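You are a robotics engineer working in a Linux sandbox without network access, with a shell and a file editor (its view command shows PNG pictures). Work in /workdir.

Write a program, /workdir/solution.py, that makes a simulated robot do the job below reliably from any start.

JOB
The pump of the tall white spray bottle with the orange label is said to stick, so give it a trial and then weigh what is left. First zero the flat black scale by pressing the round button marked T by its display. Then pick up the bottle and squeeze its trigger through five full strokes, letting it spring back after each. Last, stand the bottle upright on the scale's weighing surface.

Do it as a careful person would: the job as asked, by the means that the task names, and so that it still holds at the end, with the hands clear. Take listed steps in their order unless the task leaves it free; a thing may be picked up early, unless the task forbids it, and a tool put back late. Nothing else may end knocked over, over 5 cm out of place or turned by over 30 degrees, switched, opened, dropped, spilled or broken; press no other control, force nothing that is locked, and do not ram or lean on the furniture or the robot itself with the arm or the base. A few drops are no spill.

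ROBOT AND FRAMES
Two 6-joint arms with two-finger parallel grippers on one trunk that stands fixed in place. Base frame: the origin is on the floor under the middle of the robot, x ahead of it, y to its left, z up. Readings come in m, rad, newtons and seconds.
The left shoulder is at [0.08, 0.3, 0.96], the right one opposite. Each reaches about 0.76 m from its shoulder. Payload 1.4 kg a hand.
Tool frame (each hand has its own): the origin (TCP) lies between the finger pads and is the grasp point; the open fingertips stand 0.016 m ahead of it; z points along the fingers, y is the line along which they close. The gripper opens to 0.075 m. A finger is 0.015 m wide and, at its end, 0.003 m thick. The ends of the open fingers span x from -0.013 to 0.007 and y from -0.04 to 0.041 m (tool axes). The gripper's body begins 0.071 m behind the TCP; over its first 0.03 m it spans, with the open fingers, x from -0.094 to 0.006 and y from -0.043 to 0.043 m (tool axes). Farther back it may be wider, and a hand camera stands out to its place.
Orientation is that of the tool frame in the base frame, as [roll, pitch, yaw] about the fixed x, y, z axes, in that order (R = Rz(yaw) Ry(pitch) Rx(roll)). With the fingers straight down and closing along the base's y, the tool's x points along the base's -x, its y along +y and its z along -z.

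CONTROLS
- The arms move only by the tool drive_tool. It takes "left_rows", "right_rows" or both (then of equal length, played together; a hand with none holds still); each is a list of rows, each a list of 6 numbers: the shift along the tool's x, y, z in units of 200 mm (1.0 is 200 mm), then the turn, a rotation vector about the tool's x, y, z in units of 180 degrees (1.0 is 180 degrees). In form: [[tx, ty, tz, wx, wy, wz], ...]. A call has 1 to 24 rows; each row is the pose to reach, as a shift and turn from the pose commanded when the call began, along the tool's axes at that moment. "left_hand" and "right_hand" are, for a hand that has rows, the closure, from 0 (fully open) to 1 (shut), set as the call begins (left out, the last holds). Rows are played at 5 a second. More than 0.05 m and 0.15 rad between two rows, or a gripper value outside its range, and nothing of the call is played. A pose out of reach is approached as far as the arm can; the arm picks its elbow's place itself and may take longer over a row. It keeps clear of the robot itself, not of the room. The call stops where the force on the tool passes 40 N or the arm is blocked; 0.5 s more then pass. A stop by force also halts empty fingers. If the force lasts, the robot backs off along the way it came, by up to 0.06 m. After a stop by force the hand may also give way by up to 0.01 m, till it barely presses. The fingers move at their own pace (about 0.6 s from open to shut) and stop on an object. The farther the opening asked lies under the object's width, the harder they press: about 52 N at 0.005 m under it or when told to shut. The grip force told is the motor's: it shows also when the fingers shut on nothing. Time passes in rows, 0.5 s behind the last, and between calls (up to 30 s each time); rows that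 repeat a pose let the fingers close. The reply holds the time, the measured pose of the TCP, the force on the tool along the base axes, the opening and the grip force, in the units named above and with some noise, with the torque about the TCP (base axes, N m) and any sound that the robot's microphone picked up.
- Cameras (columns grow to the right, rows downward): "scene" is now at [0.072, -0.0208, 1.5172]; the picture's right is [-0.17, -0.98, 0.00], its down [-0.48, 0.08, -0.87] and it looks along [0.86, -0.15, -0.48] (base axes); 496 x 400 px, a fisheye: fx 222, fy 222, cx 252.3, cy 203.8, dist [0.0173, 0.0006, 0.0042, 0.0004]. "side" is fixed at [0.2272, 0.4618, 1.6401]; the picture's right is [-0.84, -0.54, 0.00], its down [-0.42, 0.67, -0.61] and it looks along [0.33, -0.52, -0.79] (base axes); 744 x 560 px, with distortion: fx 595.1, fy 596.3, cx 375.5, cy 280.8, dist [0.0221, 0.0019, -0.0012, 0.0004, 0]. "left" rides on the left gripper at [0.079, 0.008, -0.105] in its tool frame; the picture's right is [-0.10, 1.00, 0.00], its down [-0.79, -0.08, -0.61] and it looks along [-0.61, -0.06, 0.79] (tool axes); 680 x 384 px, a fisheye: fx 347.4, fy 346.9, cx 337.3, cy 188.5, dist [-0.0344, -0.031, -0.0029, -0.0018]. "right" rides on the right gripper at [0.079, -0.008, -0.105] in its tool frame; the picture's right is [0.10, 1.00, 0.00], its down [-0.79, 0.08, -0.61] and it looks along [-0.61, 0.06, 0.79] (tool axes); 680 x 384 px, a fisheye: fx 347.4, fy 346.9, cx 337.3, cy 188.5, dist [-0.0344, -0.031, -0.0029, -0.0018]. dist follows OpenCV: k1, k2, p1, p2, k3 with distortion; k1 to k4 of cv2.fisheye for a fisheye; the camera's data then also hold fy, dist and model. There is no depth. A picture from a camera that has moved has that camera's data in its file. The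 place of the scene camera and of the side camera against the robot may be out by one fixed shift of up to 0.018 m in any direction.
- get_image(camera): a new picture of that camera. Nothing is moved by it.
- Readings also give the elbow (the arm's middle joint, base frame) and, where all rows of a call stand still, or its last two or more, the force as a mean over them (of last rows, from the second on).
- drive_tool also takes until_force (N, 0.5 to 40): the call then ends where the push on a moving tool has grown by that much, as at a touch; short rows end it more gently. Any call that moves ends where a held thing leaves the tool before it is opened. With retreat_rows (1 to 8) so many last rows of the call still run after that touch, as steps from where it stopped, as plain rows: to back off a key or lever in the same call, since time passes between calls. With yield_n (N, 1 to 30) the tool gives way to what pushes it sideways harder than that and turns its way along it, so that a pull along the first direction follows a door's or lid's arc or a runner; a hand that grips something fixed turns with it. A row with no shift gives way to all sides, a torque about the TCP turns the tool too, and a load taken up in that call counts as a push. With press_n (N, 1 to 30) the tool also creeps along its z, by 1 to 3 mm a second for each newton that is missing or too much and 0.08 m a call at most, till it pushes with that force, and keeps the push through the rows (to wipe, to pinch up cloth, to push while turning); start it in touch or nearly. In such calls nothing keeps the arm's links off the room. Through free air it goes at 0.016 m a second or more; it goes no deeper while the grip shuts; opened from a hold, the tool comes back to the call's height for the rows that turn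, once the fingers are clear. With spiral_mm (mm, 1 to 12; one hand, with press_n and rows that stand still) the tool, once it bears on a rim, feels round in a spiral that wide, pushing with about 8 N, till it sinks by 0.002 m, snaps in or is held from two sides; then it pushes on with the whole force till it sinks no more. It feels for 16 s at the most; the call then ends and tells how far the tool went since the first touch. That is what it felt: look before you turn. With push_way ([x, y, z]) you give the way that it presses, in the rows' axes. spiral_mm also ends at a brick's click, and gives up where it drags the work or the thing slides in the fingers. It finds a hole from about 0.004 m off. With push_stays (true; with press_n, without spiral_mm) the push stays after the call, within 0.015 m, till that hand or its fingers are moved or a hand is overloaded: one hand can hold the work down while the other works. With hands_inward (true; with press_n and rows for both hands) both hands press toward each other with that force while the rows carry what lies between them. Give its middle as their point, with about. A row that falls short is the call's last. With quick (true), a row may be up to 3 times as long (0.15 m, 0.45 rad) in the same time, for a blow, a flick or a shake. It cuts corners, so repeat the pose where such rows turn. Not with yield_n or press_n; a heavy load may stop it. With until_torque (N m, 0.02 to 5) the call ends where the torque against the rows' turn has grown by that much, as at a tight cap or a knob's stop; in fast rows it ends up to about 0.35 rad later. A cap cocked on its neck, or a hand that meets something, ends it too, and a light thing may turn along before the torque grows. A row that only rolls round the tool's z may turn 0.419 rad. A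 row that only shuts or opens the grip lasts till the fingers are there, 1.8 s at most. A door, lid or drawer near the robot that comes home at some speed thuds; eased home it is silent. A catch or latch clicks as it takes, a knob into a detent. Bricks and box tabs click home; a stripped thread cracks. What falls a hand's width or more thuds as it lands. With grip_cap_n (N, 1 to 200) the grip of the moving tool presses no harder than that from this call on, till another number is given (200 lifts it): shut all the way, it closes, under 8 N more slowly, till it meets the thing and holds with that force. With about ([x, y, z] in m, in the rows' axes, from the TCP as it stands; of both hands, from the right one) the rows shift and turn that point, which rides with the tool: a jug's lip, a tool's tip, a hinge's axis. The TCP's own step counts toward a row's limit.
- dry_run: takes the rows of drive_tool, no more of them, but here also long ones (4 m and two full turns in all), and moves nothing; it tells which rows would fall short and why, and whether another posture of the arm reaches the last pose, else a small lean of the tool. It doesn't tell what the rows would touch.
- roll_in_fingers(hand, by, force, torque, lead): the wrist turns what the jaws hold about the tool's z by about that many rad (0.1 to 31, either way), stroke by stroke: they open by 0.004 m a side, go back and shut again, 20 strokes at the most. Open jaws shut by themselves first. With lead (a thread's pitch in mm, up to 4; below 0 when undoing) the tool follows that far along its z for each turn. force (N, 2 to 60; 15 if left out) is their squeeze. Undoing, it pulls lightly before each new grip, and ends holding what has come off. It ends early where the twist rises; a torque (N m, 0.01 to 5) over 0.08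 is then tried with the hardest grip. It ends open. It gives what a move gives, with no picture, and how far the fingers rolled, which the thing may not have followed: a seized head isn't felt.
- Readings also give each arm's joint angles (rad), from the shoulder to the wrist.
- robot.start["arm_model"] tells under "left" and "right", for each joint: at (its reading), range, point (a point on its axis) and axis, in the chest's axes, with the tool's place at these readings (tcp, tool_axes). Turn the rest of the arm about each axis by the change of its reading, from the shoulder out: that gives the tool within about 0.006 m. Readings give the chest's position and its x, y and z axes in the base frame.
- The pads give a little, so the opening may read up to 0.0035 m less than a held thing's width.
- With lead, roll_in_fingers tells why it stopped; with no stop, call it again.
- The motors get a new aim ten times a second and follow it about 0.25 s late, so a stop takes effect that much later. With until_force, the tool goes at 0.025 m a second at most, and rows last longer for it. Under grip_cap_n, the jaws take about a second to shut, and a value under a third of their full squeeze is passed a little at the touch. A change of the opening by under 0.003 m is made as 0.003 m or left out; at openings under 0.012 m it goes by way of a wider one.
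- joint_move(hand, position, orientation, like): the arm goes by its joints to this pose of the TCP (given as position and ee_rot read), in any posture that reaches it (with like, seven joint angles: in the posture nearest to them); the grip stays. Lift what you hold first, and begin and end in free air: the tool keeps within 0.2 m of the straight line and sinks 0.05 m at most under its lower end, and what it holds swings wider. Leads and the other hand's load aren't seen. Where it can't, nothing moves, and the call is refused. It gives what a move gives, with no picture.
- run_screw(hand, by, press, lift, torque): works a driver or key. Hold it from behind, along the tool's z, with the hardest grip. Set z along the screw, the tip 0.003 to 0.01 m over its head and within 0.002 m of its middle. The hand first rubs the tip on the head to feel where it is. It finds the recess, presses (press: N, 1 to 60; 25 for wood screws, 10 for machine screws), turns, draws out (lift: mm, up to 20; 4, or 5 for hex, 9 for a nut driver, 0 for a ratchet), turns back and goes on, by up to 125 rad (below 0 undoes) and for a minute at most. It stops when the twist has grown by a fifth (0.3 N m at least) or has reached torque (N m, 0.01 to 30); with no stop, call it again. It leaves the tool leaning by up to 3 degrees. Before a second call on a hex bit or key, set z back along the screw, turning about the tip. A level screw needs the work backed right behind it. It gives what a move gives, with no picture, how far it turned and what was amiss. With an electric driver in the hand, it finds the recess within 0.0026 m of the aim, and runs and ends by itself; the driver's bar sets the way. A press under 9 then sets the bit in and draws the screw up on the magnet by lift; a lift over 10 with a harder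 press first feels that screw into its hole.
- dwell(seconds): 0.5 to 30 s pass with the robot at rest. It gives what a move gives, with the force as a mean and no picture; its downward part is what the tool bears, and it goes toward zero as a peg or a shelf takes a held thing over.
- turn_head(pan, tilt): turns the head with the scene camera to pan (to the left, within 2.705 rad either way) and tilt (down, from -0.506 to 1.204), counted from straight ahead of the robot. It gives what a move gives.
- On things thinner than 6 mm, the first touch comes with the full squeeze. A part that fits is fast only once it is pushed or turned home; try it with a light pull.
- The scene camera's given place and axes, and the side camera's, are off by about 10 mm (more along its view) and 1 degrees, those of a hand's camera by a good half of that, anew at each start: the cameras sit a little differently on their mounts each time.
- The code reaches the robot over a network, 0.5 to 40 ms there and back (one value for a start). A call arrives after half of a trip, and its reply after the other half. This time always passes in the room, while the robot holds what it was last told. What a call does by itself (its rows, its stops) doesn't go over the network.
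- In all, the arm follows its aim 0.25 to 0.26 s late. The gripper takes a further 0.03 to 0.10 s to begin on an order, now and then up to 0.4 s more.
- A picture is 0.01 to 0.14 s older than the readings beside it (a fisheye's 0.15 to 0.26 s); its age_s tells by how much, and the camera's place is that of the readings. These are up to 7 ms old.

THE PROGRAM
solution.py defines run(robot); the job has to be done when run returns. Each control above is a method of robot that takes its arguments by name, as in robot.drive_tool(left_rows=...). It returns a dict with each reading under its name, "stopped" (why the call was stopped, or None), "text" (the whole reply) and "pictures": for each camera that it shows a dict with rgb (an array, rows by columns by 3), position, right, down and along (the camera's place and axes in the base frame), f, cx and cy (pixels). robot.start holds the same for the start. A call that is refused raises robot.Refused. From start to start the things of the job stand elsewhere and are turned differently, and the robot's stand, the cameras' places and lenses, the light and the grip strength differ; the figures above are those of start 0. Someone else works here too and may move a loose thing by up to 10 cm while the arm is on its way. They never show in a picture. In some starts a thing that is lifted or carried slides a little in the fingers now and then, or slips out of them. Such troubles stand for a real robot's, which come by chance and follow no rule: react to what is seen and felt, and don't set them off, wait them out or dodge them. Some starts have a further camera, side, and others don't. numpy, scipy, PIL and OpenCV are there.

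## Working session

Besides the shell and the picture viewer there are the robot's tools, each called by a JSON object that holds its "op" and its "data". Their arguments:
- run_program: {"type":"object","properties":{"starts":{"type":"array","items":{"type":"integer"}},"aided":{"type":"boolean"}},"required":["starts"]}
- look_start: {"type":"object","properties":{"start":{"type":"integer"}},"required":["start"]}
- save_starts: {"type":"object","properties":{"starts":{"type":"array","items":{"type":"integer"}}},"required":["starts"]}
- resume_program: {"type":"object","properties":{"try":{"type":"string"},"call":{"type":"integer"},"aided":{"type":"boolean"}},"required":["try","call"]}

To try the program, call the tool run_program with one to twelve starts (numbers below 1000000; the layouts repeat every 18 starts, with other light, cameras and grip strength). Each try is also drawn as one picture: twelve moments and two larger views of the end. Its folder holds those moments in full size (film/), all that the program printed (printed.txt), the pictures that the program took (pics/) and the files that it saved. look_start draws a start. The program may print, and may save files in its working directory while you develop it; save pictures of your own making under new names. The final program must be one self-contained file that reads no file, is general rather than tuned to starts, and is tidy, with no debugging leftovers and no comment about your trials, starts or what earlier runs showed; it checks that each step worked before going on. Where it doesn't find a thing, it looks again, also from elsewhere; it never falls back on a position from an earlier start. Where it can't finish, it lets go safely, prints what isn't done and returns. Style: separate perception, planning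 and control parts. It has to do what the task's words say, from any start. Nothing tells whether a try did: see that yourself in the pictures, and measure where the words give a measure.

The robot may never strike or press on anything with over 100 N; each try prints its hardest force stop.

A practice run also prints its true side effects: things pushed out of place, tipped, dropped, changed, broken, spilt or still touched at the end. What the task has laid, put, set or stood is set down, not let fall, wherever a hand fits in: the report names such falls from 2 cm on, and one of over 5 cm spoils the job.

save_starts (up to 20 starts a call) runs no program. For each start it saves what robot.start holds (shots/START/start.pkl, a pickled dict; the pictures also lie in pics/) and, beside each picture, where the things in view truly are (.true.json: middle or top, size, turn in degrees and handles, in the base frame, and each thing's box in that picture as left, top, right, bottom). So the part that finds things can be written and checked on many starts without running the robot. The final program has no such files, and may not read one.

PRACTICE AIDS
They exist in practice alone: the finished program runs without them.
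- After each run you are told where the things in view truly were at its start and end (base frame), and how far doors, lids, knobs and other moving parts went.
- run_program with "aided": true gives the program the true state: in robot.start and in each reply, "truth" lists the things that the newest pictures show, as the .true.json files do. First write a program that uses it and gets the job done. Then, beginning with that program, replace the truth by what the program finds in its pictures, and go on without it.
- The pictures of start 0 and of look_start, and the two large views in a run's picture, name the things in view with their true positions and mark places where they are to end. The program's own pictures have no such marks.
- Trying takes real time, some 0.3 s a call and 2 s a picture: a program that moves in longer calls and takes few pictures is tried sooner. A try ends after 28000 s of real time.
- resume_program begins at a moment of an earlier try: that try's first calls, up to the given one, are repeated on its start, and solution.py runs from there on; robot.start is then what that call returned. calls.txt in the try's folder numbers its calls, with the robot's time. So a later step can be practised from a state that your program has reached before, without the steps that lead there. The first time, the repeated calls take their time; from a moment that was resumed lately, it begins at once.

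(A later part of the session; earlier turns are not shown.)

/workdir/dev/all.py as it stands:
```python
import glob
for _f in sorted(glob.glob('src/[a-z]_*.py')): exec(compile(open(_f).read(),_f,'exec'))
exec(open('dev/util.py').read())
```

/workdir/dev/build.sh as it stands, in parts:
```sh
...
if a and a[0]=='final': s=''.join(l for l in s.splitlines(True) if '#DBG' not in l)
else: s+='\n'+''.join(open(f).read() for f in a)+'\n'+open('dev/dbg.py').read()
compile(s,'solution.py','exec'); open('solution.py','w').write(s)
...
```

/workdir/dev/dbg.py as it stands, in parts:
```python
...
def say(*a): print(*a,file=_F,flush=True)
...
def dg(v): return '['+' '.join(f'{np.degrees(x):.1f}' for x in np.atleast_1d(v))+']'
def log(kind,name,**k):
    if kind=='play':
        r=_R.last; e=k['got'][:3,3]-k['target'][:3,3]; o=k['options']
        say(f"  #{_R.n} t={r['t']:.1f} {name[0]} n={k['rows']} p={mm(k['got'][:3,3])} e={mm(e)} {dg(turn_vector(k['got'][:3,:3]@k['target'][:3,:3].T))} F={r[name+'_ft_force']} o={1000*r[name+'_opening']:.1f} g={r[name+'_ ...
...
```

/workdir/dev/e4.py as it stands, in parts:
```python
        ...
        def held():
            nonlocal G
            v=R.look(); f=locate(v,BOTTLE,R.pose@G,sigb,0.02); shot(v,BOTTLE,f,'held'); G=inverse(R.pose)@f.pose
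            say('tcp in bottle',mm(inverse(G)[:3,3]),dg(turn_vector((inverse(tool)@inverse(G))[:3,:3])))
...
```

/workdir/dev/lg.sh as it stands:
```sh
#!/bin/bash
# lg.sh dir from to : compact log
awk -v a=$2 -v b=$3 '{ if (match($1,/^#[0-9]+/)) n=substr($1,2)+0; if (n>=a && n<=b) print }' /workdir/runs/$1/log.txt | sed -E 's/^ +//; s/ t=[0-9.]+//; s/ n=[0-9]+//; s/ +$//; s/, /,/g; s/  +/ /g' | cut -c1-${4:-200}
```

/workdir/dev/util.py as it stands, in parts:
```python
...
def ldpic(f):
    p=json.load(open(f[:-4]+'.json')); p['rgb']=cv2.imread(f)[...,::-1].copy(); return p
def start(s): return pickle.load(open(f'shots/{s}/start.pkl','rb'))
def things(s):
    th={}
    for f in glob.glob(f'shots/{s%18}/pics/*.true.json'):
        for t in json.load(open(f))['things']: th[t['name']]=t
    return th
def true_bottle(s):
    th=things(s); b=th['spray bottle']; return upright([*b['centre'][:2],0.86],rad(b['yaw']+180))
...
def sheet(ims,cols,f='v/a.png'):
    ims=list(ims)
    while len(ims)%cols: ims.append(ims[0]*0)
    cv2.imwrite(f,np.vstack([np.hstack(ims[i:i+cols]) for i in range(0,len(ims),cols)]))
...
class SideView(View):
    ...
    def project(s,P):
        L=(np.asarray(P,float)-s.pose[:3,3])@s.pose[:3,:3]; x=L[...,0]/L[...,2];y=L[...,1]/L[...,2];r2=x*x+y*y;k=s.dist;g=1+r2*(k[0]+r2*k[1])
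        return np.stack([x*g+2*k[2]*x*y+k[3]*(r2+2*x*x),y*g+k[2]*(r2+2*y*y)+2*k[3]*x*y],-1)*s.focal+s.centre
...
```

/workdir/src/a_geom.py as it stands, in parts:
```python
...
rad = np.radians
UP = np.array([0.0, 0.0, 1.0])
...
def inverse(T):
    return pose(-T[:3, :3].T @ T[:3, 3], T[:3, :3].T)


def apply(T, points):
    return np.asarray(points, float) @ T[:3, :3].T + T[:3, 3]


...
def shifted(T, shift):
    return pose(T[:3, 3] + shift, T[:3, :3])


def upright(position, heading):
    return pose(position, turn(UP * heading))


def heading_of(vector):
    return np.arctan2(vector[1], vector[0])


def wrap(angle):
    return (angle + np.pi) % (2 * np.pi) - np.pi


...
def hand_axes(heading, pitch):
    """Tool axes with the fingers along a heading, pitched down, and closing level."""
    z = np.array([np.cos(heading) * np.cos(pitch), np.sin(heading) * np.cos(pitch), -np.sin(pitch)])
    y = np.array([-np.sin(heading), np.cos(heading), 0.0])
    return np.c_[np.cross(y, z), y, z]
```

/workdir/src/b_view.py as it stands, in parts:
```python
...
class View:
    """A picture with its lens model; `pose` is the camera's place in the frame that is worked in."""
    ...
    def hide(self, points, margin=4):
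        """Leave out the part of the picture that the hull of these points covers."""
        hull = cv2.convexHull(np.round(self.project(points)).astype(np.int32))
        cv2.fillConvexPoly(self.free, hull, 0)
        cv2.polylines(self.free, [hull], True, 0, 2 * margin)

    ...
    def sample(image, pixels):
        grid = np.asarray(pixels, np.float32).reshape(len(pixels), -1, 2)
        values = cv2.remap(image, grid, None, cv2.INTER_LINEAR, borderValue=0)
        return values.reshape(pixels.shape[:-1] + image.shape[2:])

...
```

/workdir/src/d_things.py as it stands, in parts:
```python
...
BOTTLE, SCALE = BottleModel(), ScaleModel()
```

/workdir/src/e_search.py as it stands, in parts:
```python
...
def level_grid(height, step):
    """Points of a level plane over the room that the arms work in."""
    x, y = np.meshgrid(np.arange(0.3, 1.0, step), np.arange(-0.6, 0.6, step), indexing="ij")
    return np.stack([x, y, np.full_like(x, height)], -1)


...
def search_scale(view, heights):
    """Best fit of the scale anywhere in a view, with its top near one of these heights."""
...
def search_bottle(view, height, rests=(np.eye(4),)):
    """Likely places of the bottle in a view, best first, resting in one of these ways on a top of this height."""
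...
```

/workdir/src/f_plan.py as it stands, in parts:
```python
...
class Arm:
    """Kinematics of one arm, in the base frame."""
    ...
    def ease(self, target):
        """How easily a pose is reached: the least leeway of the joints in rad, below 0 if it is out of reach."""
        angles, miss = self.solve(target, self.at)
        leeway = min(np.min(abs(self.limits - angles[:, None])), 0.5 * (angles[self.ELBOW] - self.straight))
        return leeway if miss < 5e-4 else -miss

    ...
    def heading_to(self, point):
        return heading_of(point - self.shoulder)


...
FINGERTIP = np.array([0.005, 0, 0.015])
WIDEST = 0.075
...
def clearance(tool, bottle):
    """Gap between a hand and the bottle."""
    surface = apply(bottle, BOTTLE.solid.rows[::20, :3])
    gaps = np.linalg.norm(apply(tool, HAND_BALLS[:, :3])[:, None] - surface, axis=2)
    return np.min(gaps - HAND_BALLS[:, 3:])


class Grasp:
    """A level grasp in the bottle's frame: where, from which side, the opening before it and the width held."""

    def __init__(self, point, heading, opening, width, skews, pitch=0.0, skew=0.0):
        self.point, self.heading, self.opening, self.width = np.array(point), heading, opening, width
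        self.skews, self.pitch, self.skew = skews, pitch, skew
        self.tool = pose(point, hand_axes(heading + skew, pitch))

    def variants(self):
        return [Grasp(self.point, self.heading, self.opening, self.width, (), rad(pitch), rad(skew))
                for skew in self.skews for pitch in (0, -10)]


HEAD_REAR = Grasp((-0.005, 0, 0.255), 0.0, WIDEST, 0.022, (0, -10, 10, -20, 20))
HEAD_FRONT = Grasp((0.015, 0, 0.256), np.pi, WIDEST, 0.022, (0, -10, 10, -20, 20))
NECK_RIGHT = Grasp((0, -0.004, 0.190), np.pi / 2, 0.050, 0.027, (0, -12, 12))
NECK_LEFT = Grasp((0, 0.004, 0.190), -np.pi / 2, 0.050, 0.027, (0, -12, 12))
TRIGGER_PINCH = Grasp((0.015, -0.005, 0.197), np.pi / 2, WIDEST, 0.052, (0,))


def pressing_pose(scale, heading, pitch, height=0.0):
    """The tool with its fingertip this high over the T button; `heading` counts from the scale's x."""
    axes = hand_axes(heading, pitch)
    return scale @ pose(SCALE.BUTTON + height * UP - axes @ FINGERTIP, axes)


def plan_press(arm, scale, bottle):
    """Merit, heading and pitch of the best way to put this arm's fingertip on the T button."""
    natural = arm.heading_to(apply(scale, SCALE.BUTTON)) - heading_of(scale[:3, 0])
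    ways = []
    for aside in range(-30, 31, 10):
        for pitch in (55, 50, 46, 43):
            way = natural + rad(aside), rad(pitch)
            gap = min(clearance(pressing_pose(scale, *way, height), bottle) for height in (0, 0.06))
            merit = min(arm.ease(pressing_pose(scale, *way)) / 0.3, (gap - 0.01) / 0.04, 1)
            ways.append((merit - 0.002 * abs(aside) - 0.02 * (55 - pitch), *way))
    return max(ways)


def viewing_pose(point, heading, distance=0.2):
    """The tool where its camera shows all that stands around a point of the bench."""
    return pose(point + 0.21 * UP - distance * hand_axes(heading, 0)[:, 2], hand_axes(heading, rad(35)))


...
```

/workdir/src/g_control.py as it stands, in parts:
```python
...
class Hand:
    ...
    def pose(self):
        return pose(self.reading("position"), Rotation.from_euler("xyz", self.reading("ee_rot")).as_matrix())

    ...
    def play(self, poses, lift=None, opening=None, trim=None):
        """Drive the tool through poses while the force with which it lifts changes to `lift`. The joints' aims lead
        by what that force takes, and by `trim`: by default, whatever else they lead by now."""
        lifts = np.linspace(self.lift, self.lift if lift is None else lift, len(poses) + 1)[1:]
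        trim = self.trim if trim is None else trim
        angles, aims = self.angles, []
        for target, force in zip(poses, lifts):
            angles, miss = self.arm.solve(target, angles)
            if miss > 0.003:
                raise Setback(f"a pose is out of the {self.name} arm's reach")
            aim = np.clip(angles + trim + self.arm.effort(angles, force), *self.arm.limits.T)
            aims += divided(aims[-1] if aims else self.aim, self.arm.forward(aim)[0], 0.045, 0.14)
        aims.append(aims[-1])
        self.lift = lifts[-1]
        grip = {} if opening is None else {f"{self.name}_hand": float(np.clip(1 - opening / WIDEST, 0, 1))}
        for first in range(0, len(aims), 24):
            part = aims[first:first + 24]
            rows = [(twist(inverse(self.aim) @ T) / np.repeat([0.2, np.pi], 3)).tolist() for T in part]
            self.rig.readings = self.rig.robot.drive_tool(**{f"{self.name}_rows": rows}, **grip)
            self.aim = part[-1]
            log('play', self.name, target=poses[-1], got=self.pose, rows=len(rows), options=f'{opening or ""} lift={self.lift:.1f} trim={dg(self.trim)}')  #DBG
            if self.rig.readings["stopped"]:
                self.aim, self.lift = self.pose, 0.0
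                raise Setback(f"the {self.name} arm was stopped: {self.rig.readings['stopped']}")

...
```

```bash
cd /workdir && dev/lg.sh 005_start0 38 200 | grep -v -e ' r p=' | sed -E 's/sup=[0-9]+ pivot=[^]]*\]//' | grep -A1 -e held -e after | grep -v '^--'; dev/lg.sh 005_start0 42 62 | grep ' r p='
```

```text
#48 SEE held match=0.40  up=[-0.7 0.1] head=[-93.1] TRUE [0.587,-0.079,0.995] yaw -98 tilt 0 foot 0.86
tcp in bottle [0.3 2.1 191.9] [1.9 1.2 1.3]
#54 SEE held match=0.41  up=[-0.5 1.6] head=[-87.8] TRUE [0.587,-0.079,0.996] yaw -97 tilt 1 foot 0.859
tcp in bottle [0.3 2.5 193.2] [6.9 2.3 1.8]
#57 SEE held match=0.41  up=[-1.2 0.9] head=[-92.0] TRUE [0.587,-0.079,1.027] yaw -97 tilt 1 foot 0.891
tcp in bottle [0.0 1.3 191.3] [2.6 2.4 1.2]
#60 SEE held match=0.42  up=[0.5 -1.0] head=[-93.9] TRUE [0.588,-0.077,0.996] yaw -98 tilt 2 foot 0.859
tcp in bottle [0.1 1.4 191.5] [2.1 2.3 1.2]
#63 SEE held match=0.41  up=[0.7 -0.3] head=[-92.6] TRUE [0.588,-0.077,0.995] yaw -98 tilt 2 foot 0.86
tcp in bottle [0.2 1.6 191.8] [2.5 2.4 1.3]
#66 SEE after match=0.49  up=[1.0 -1.7] head=[-94.4] TRUE [0.583,-0.075,0.995] yaw -99 tilt 0 foot 0.86
#68 SEE bottle match=0.52  up=[0.0 -1.7] head=[-96.2] TRUE [0.583,-0.075,0.995] yaw -99 tilt 0 foot 0.86
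#79 SEE held match=0.38  up=[-0.4 -0.9] head=[-96.3] TRUE [0.584,-0.075,0.995] yaw -99 tilt 0 foot 0.86
tcp in bottle [0.0 -3.5 180.4] [-0.5 1.2 0.6]
#85 SEE held match=0.37  up=[-1.1 -0.8] head=[-97.9] TRUE [0.584,-0.074,0.995] yaw -99 tilt 1 foot 0.86
tcp in bottle [0.5 -4.3 179.4] [-2.3 3.1 -0.3]
#90 SEE held match=0.16  up=[-2.3 -1.0] head=[-99.8] TRUE [0.59,-0.074,0.996] yaw -118 tilt 7 foot 0.859
tcp in bottle [-12.0 -22.3 183.6] [-3.6 2.4 0.7]
#95 SEE held match=0.14  up=[-3.0 -3.6] head=[-99.2] TRUE [0.58,-0.068,0.996] yaw -114 tilt 3 foot 0.859
tcp in bottle [-12.2 -41.6 173.1] [-7.5 1.4 0.2]
#98 SEE held match=0.14  up=[-4.0 -3.5] head=[-102.9] TRUE [0.582,-0.068,0.996] yaw -114 tilt 3 foot 0.86
tcp in bottle [-8.3 -42.5 172.2] [-10.7 1.2 0.1]
#101 SEE after match=0.50  up=[1.1 -1.8] head=[-107.1] TRUE [0.574,-0.066,0.995] yaw -112 tilt 0 foot 0.86
#103 SEE bottle match=0.53  up=[0.7 -2.3] head=[-109.1] TRUE [0.574,-0.066,0.995] yaw -112 tilt 0 foot 0.86
#115 SEE held match=0.31  up=[1.2 -1.7] head=[-108.9] TRUE [0.575,-0.065,0.995] yaw -112 tilt 0 foot 0.86
tcp in bottle [0.0 -3.6 197.4] [0.7 -0.1 0.4]
#121 SEE held match=0.35  up=[2.4 -0.7] head=[-108.6] TRUE [0.575,-0.064,0.996] yaw -111 tilt 2 foot 0.859
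tcp in bottle [0.1 -2.8 197.5] [0.7 -0.1 0.6]
#124 SEE held match=0.35  up=[2.0 -0.9] head=[-108.9] TRUE [0.574,-0.065,1.028] yaw -111 tilt 2 foot 0.891
tcp in bottle [0.4 -2.6 198.0] [0.6 -0.2 0.7]
#129 SEE held match=0.37  up=[0.1 -2.6] head=[-106.3] TRUE [0.576,-0.066,1.0] yaw -109 tilt 1 foot 0.864
tcp in bottle [-0.0 -3.3 197.1] [0.7 -0.3 0.4]
#132 SEE held match=0.39  up=[1.1 -1.9] head=[-105.9] TRUE [0.577,-0.065,0.995] yaw -108 tilt 0 foot 0.86
tcp in bottle [0.1 -3.4 197.2] [0.6 -0.4 0.4]
#135 SEE after match=0.52  up=[1.7 -2.5] head=[-106.8] TRUE [0.576,-0.065,0.995] yaw -109 tilt 0 foot 0.86
#42 r p=[562.8 -73.6 1059.8] e=[-0.3 0.3 -1.5] [-0.1 0.2 0.0] F=[-2.8,-1.7,0.2] o=50.2 g=0.1 lift=0.0 trim=[-0.3 0.5 -0.4 0.3 -0.4 -0.0]
#44 r p=[584.2 -78.9 1058.8] e=[1.3 -1.4 -1.4] [-0.1 0.3 -0.2] F=[-2.0,-0.1,-1.0] o=50.2 g=0.0 lift=0.0 trim=[-0.1 0.3 -0.1 -0.1 -0.4 -0.1]
#45 r p=[584.2 -77.7 1058.9] e=[1.3 -0.2 -1.3] [-0.1 0.3 0.2] F=[-1.4,0.3,-0.4] o=50.2 g=0.0 lift=0.0 trim=[0.1 0.2 0.1 -0.5 -0.0 -0.1]
#47 r p=[584.2 -78.1 1058.9] e=[0.0 -0.4 0.0] [0.0 -0.0 -0.2] F=[0.4,-0.6,0.2] o=31.4 g=52.1 lift=0.0 trim=[0.1 0.1 0.1 -0.5 -0.2 -0.1]
#49 r p=[583.9 -77.8 1061.1] e=[-0.3 0.3 2.2] [0.1 -0.3 -0.0] F=[1.6,0.8,-3.2] o=31.4 g=51.4 lift=4.0 trim=[-0.0 0.3 0.1 -0.2 -0.3 0.1]
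#50 r p=[584.1 -77.3 1061.6] e=[-0.1 0.8 -9.3] [0.1 0.1 0.0] F=[-1.5,-1.2,-8.5] o=31.4 g=52.4 lift=4.0 trim=[-0.1 -0.5 -0.9 1.4 -0.4 -0.1]
#51 r p=[584.8 -77.0 1062.4] e=[0.6 1.1 -8.5] [-0.0 1.0 0.0] F=[-0.1,0.6,-10.1] o=31.4 g=51.2 lift=4.0 trim=[-0.1 -1.2 -1.0 0.9 -0.4 -0.7]
#52 r p=[584.2 -76.8 1063.0] e=[-0.0 1.3 -7.9] [-0.7 1.3 0.2] F=[2.2,1.3,-8.2] o=31.4 g=51.9 lift=4.0 trim=[-0.2 -1.7 -0.8 -0.4 -0.4 -0.9]
#53 r p=[584.9 -77.6 1063.8] e=[0.7 0.5 -7.1] [-0.9 1.3 0.3] F=[4.7,2.6,-8.2] o=31.4 g=52.0 lift=4.0 trim=[-0.1 -2.2 -0.6 -1.6 -0.0 -0.8]
#55 r p=[580.4 -80.0 1078.5] e=[-3.8 -1.9 -20.4] [-2.5 3.1 0.4] F=[0.7,0.2,-10.8] o=31.4 g=51.9 lift=4.0 trim=[-0.1 -2.3 -2.1 -3.7 0.2 -0.3]
#56 r p=[584.7 -78.2 1095.7] e=[0.5 -0.1 -3.2] [-0.9 0.7 0.4] F=[-2.4,-1.6,-10.9] o=31.4 g=52.7 lift=4.0 trim=[0.0 -2.4 -2.0 -4.4 0.7 0.2]
#58 r p=[585.4 -79.1 1094.4] e=[-1.2 -0.3 29.4] [1.5 -2.5 0.1] F=[0.0,0.5,-4.4] o=31.4 g=52.0 lift=8.2 trim=[-0.0 1.2 1.0 -0.0 0.9 0.2]
#59 r p=[586.9 -78.1 1062.4] e=[0.3 0.7 -2.6] [0.2 -0.2 -0.3] F=[0.0,-1.0,-6.6] o=31.4 g=51.9 lift=8.2 trim=[-0.1 0.8 0.8 0.7 0.5 0.1]
#61 r p=[586.4 -75.8 1058.5] e=[-0.2 3.0 -1.5] [-0.5 0.3 0.5] F=[-4.0,-2.5,0.8] o=31.4 g=51.8 lift=-1.0 trim=[-0.2 -0.1 0.4 -0.9 0.1 0.2]
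#62 r p=[586.6 -76.0 1059.1] e=[-0.0 2.8 -0.9] [-0.4 0.2 0.6] F=[-0.4,0.0,1.9] o=31.4 g=52.1 lift=0.0 trim=[-0.1 -0.1 0.3 -0.6 0.2 0.3]
```

```bash
cd /workdir
cat >> src/e_search.py <<'E'


def free_spots(view, scale, bottle):
    """Points of the bench with room for the bottle: all around them the picture shows bare top, or the bottle."""
    step, room = 0.005, 0.078
    grid = level_grid(bottle[2, 3], step)
    pixels = view.project(grid)
    light, warmth, shows = (view.sample(image, pixels) for image in (view.light, view.warmth, view.free))
    beyond = np.max(abs(apply(inverse(scale), grid)[..., :2]) - SCALE.HALF, -1)
    beside = (beyond > 0.015) & (beyond < 0.06) & (shows > 0.99)
    rough = abs(light - cv2.medianBlur(np.clip(light * 40, 0, 255).astype(np.uint8), 15) / 40)
    bare = ((abs(warmth - np.median(warmth[beside])) < 0.25) & (abs(light - np.median(light[beside])) < 0.55)
            & (rough < 0.16) & (shows > 0.99))
    view.hide(apply(bottle, BOTTLE.solid.rows[::10, :3]), 3)
    hidden = (view.sample(view.free, pixels) < 0.99) & (shows > 0.99)
    blocked = cv2.morphologyEx((~(bare | hidden)).astype(np.uint8), cv2.MORPH_OPEN, np.ones((2, 2), np.uint8))
    blocked[beyond < 0.01] = 1
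    distance = cv2.distanceTransform(1 - blocked, cv2.DIST_L2, 5) * step
    global _D; _D = (view.sample(view.rgb, pixels), blocked, distance > room)  #DBG
    return grid[distance > room]
E
cat > dev/t8.py <<'E'
exec(open('dev/all.py').read())
def level(T): return upright(T[:3,3],heading_of(T[:3,0]))
ims=[]
for f in sys.argv[1:] or sorted(glob.glob('runs/003_start*/pics/005_scene.png'))+['runs/004_start7/pics/007_scene.png']+[f'shots/{s}/pics/000_scene.png' for s in(6,12,13,14,15)]:
    v=View(ldpic(f)); S=search_scale(v,(0.78,0.86,0.94)).pose; B=search_bottle(v,S[2,3]-.018)[0].pose
    P=free_spots(v,level(S),level(B)); im=_D[0][...,::-1].astype(np.uint8).copy()
    im[_D[1]>0]=im[_D[1]>0]*0.6+[0,0,100]; im[_D[2]]=im[_D[2]]*0.6+[0,100,0]
    ims.append(cv2.resize(im[::-1,::-1],None,fx=2,fy=2,interpolation=cv2.INTER_NEAREST)); print(f,len(P),P.min(0) if len(P) else '',S[:2,3]-[.125,0])
sheet(ims,3)
E
python3 dev/t8.py
```

```text
runs/003_start0/pics/005_scene.png 4995 [ 0.585 -0.6    0.855] [0.544 0.092]
runs/003_start17/pics/005_scene.png 5052 [ 0.435 -0.6    0.848] [0.603 0.102]
runs/003_start3/pics/005_scene.png 3852 [ 0.6   -0.6    0.864] [0.547 0.154]
runs/003_start4/pics/005_scene.png 4615 [ 0.3  -0.6   0.84] [0.483 0.103]
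runs/003_start5/pics/005_scene.png 3160 [ 0.565 -0.6    0.845] [0.503 0.154]
runs/003_start9/pics/005_scene.png 4841 [ 0.605 -0.6    0.85 ] [0.563 0.174]
runs/004_start7/pics/007_scene.png 4498 [ 0.4   -0.6    0.852] [0.539 0.071]
shots/6/pics/000_scene.png 989 [ 0.3   -0.6    0.856] [0.488 0.039]
shots/12/pics/000_scene.png 2475 [ 0.625 -0.6    0.844] [0.585 0.106]
shots/13/pics/000_scene.png 2144 [ 0.565 -0.6    0.851] [0.533 0.124]
shots/14/pics/000_scene.png 2929 [ 0.385 -0.6    0.865] [0.519 0.037]
shots/15/pics/000_scene.png 1956 [ 0.595 -0.41   0.841] [0.529 0.034]
```

View /workdir/v/a.png

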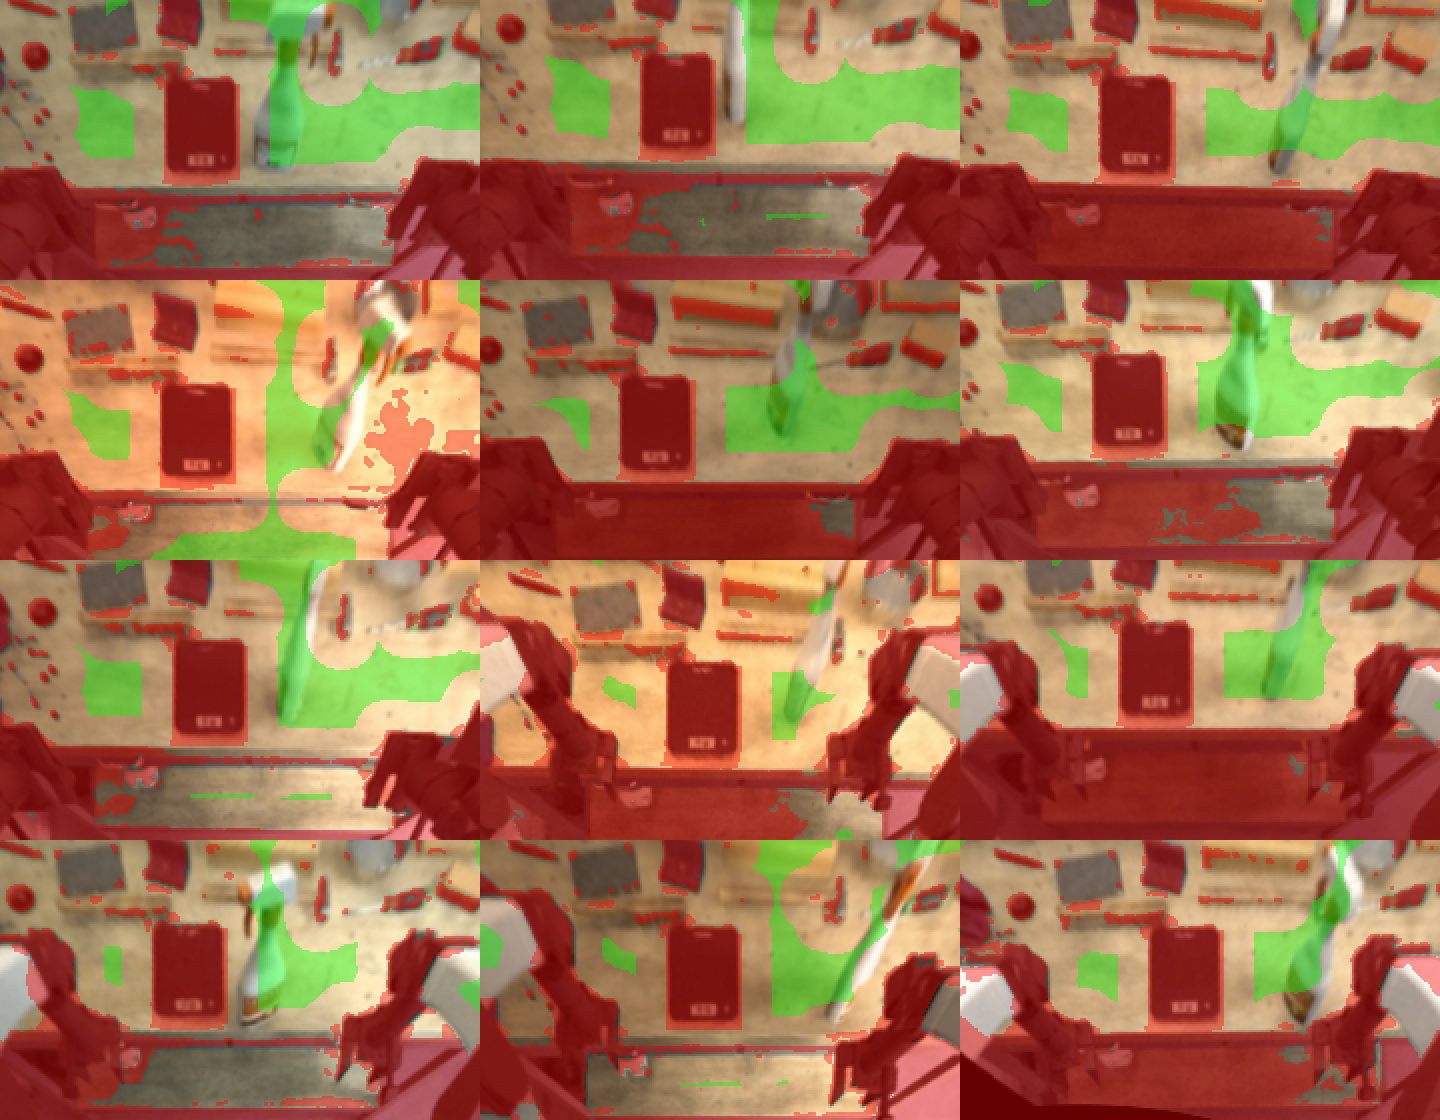

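```bash
cd /workdir && python3 - <<'E'
s=open('src/a_geom.py').read()
s=s.replace('''def wrap(angle):''','''def levelled(T):
    return upright(T[:3, 3], heading_of(T[:3, 0]))


def tilt_of(T):
    return np.arccos(np.clip(T[2, 2], -1, 1))


def wrap(angle):''')
open('src/a_geom.py','w').write(s)

s=open('src/e_search.py').read()
s=s.replace("    global _D; _D = (view.sample(view.rgb, pixels), blocked, distance > room)  #DBG\n","")
s+='''

def shows_mark(view, scale):
    """Whether the white T shows on the button of a scale at this pose."""
    spots = np.mgrid[-0.007:0.0071:0.0005, -0.007:0.0071:0.0005, 0:1].reshape(3, -1).T
    light = view.sample(view.light, view.project(apply(scale, SCALE.BUTTON + spots)))
    middle = np.linalg.norm(spots, axis=1) < 0.004
    log('mark', light[middle].max() - np.percentile(light, 30))  #DBG
    return light[middle].max() - np.percentile(light, 30) > 0.25
'''
open('src/e_search.py','w').write(s)

s=open('src/f_plan.py').read()
a=s.index('class Grasp:'); b=s.index('def viewing_pose')
s=s[:a]+'''class Grasp:
    """A level grasp in the bottle's frame: where, from which side, the opening before it and the width held."""

    def __init__(self, point, heading, opening, width, most_skew, pitch=0.0, skew=0.0):
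        self.point, self.heading, self.opening, self.width = np.array(point), heading, opening, width
        self.most_skew, self.pitch, self.skew = most_skew, pitch, skew
        self.tool = pose(point, hand_axes(heading + skew, pitch))
        self.cost = 0.6 * abs(skew) + 0.3 * abs(pitch)

    def variants(self, skewed=True):
        """The grasp with the fingers raised a little, which reaches farther, and turned aside."""
        return [Grasp(self.point, self.heading, self.opening, self.width, 0, rad(pitch), part * self.most_skew)
                for part in ((0, -0.5, 0.5, -1, 1) if skewed else (0,)) for pitch in (0, -10)]

    def merit(self, arm, bottle):
        return comfort(arm.ease(bottle @ self.tool)) - self.cost


HEAD_REAR = Grasp((-0.005, 0, 0.254), 0.0, WIDEST, 0.022, rad(20))
HEAD_FRONT = Grasp((0.013, 0, 0.255), np.pi, WIDEST, 0.022, rad(20))
COLLAR_RIGHT = Grasp((0, -0.004, 0.198), np.pi / 2, 0.050, 0.032, rad(12))
COLLAR_LEFT = Grasp((0, 0.004, 0.198), -np.pi / 2, 0.050, 0.032, rad(12))
GRASPS = HEAD_REAR, HEAD_FRONT, COLLAR_RIGHT, COLLAR_LEFT
TRIGGER_PINCH = Grasp((0.0145, -0.005, 0.198), np.pi / 2, WIDEST, 0.052, 0)
PUMPING_HEIGHT = 0.07


def comfort(ease):
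    """A merit of up to 1 for the leeway of an arm's joints."""
    return np.tanh(ease / 0.3) if ease > 0 else ease - 0.5


def best_variant(arm, grasp, bottle, skewed=True):
    return max(((variant.merit(arm, bottle), variant) for variant in grasp.variants(skewed)), key=lambda way: way[0])


def pumping_merit(holder, pumper, place):
    """How well one arm can lift the bottle from a place by its head, and the other then work its trigger."""
    raised = shifted(place, PUMPING_HEIGHT * UP)
    return min(best_variant(holder, HEAD_REAR, raised, False)[0], TRIGGER_PINCH.merit(pumper, raised))


def plan_work_place(holder, pumper, spots, bottle):
    """Where on the bench, and which way round, the bottle is best pumped."""
    spots = spots[np.argsort(np.linalg.norm(spots - bottle[:3, 3], axis=1))]
    tried, ways = [], []
    for spot in spots:
        if len(tried) < 40 and all(np.linalg.norm(spot - other) > 0.028 for other in tried):
            tried.append(spot)
            place = upright(spot, holder.heading_to(spot))
            ways.append((pumping_merit(holder, pumper, place) - 0.5 * np.linalg.norm(spot - bottle[:3, 3]), place))
    return max(ways, key=lambda way: way[0])[1]


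def plan_fetch(holder, arms, bottle, place):
    """The next step toward holding the bottle's head from the rear: merit, arm, grasp, and the pose to stand the
    bottle at for a new grasp, which is None if this grasp is the last."""
    step_cost = 0.15
    stands = [place @ upright((0, 0, 0), angle) for angle in rad(np.arange(0, 360, 10))]
    holds = {(arm, grasp): np.array([best_variant(arm, grasp, stand, False)[0] for stand in stands])
             for arm in arms for grasp in GRASPS}
    worth = holds[holder, HEAD_REAR]
    for _ in range(2):
        worth = np.max([worth] + [np.minimum(hold, np.minimum(hold, worth).max()) - step_cost
                                  for hold in holds.values()], 0)
    merit, variant = best_variant(holder, HEAD_REAR, bottle)
    ways = [(merit, holder, variant, None)]
    for (arm, grasp), hold in holds.items():
        merit, variant = best_variant(arm, grasp, bottle)
        best = np.argmax(np.minimum(hold, worth) + 0.1 * (hold + worth))
        ways.append((min(merit, hold[best], worth[best]) - step_cost, arm, variant, stands[best]))
    return max(ways, key=lambda way: way[0])


def plan_standing(arm, scale, held):
    """The bottle's best pose on the scale's weighing surface, for an arm that holds it so."""
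    places = [scale @ upright(SCALE.PAN, angle) for angle in rad(np.arange(-180, 180, 10))]
    return max(places, key=lambda place: comfort(arm.ease(shifted(place, 0.05 * UP) @ inverse(held))))


def pressing_pose(scale, heading, pitch, height=0.0):
    """The tool with its fingertip this high over the T button; `heading` counts from the scale's x."""
    axes = hand_axes(heading, pitch)
    return scale @ pose(SCALE.BUTTON + height * UP - axes @ FINGERTIP, axes)


def plan_press(arm, scale, bottle):
    """Merit, heading and pitch of the best way to put this arm's fingertip on the T button."""
    natural = arm.heading_to(apply(scale, SCALE.BUTTON)) - heading_of(scale[:3, 0])
    ways = []
    for aside in range(-30, 31, 10):
        for pitch in (55, 50, 46, 43, 40):
            way = natural + rad(aside), rad(pitch)
            tools = [pressing_pose(scale, *way, height) for height in (0, 0.04)]
            merit = min(comfort(arm.ease(tools[1])), min(clearance(tool, bottle) for tool in tools) / 0.05)
            ways.append((merit - 0.001 * abs(aside) - 0.0007 * (55 - pitch) ** 2, *way))
    return max(ways)


'''+s[b:]
open('src/f_plan.py','w').write(s)
s=open('src/g_control.py').read()
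s=s.replace("if miss > 0.003:","if miss > 0.02:")
open('src/g_control.py','w').write(s)
s=open('dev/dbg.py').read()
s=s.replace("def log(kind,name,**k):\n","def log(kind,name=None,**k):\n    if kind!='play': say(kind,name,k or '')\n")
open('dev/dbg.py','w').write(s)
E
cat > dev/t9.py <<'E'
exec(open('dev/all.py').read())
nm=lambda g:{0:'REAR',180:'FRONT',90:'CR',-90:'CL'}[round(np.degrees(g.heading))]+f' sk{np.degrees(g.skew):.0f} p{np.degrees(g.pitch):.0f}'
for s in range(18):
    st=start(s); L,R=[Arm(st['arm_model'][h],pose(st['chest position'])) for h in('left','right')]
    c=np.array(things(s)['parts scale']['centre'])+[0,0,.009]; S=pose(c); B=true_bottle(s); t=time.time()
    m,h,p=plan_press(L,S,B); o=f'{s} press {m:.2f} h{np.degrees(h):.0f} p{np.degrees(p):.0f} e{L.ease(pressing_pose(S,h,p,.04)):.2f} c{clearance(pressing_pose(S,h,p),B):.3f}'
    g=level_grid(0.86,0.005).reshape(-1,3); sp=g[(g[:,0]>c[0]-.055)&(g[:,0]<max(B[0,3],c[0]-.015))&(g[:,1]<c[1]-.173)]
    P=plan_work_place(L,R,sp,B); o+=f' | {P[:2,3]} {np.degrees(heading_of(P[:3,0])):.0f} m{pumping_merit(L,R,P):.2f} | N{np.degrees(heading_of(B[:3,0])):.0f}'
    for k in range(4):
        m,arm,gr,stand=plan_fetch(L,(L,R),B,P); o+=f' {"L" if arm is L else "R"}:{nm(gr)} {m:.2f}'
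        if stand is None: break
        B=stand; o+=f'>{np.degrees(heading_of(B[:3,0])):.0f}'
    F=plan_standing(L,S,inverse(gr.tool)); o+=f' | {np.degrees(heading_of(F[:3,0])):.0f} e{L.ease(shifted(F,.05*UP)@gr.tool):.2f}'
    print(o,f'{time.time()-t:.0f}s')
E
python3 dev/t9.py
```

```text
0 press 0.75 h-57 p40 e0.51 c0.048 | [ 0.61 -0.08] -36 m0.87 | N-98 R:CR sk0 p0 0.79>-36 L:REAR sk0 p0 0.94 | -20 e0.42 4s
1 press 0.87 h-27 p46 e0.50 c0.150 | [ 0.61  -0.085] -36 m0.86 | N74 R:CL sk0 p0 0.61>64 R:REAR sk0 p0 0.76>-16 L:REAR sk0 p0 0.91 | -20 e0.42 6s
2 press 0.94 h-30 p50 e0.58 c0.099 | [ 0.57  -0.095] -39 m0.91 | N156 R:FRONT sk0 p0 0.66>-109 R:CR sk0 p0 0.81>-39 L:REAR sk0 p0 0.96 | -20 e0.58 6s
3 press 0.91 h-22 p50 e0.50 c0.208 | [ 0.61 -0.05] -33 m0.89 | N-4 R:REAR sk0 p0 0.79>-13 L:REAR sk0 p0 0.94 | -10 e0.47 4s
4 press 0.94 h-30 p50 e0.58 c0.177 | [ 0.56 -0.1 ] -40 m0.92 | N-147 L:CR sk0 p-10 0.67>-80 L:REAR sk0 p0 0.88 | -20 e0.58 4s
5 press 0.96 h-25 p55 e0.57 c0.181 | [ 0.56  -0.035] -35 m0.96 | N18 R:REAR sk0 p0 0.82>-5 L:REAR sk0 p0 0.97 | -10 e0.61 4s
6 press 0.91 h-34 p50 e0.50 c0.121 | [ 0.565 -0.145] -43 m0.86 | N-29 R:REAR sk0 p0 0.76>-23 L:REAR sk0 p0 0.91 | -20 e0.52 4s
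7 press 0.82 h-31 p46 e0.40 c0.070 | [ 0.625 -0.125] -38 m0.72 | N-5 R:REAR sk0 p0 0.70>-28 L:REAR sk0 p-10 0.85 | -20 e0.47 4s
8 press 0.87 h-27 p46 e0.50 c0.189 | [ 0.61 -0.1 ] -37 m0.84 | N161 R:FRONT sk0 p0 0.61>-117 R:CR sk0 p0 0.76>-37 L:REAR sk0 p0 0.92 | -20 e0.42 6s
9 press 0.91 h-22 p50 e0.50 c0.097 | [ 0.61  -0.045] -33 m0.90 | N43 R:REAR sk0 p0 0.80>-13 L:REAR sk0 p0 0.95 | -10 e0.47 4s
10 press 0.82 h-31 p46 e0.40 c0.105 | [ 0.61  -0.125] -39 m0.79 | N29 R:REAR sk0 p0 0.72>-29 L:REAR sk0 p-10 0.87 | -20 e0.47 4s
11 press 0.87 h-60 p46 e0.57 c0.053 | [ 0.56  -0.075] -38 m0.94 | N-170 L:CR sk0 p0 0.75>-78 L:REAR sk0 p0 0.92 | -20 e0.58 4s
12 press 0.74 h-25 p43 e0.37 c0.153 | [ 0.675 -0.075] -32 m0.57 | N-11 R:REAR sk0 p0 0.65>-22 L:REAR sk0 p-10 0.80 | -20 e0.34 4s
13 press 0.32 h-57 p40 e0.51 c0.025 | [ 0.61  -0.075] -35 m0.87 | N116 R:CL sk0 p0 0.62>65 R:REAR sk0 p0 0.77>-15 L:REAR sk0 p0 0.92 | -20 e0.42 6s
14 press 0.91 h-34 p50 e0.50 c0.180 | [ 0.56  -0.135] -42 m0.88 | N153 R:FRONT sk0 p0 0.65>-112 R:CR sk0 p0 0.80>-42 L:REAR sk0 p0 0.95 | -20 e0.52 6s
15 press 0.82 h-31 p46 e0.40 c0.132 | [ 0.61  -0.135] -39 m0.76 | N28 R:REAR sk0 p0 0.71>-29 L:REAR sk0 p-10 0.86 | -20 e0.47 4s
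16 press 0.91 h-22 p50 e0.50 c0.089 | [ 0.61  -0.025] -32 m0.92 | N-179 L:CR sk0 p0 0.70>-72 L:REAR sk0 p0 0.89 | -10 e0.47 4s
17 press 0.74 h-25 p43 e0.37 c0.061 | [ 0.66  -0.075] -33 m0.71 | N5 R:REAR sk0 p-10 0.65>-23 L:REAR sk0 p-10 0.84 | -20 e0.34 4s
```

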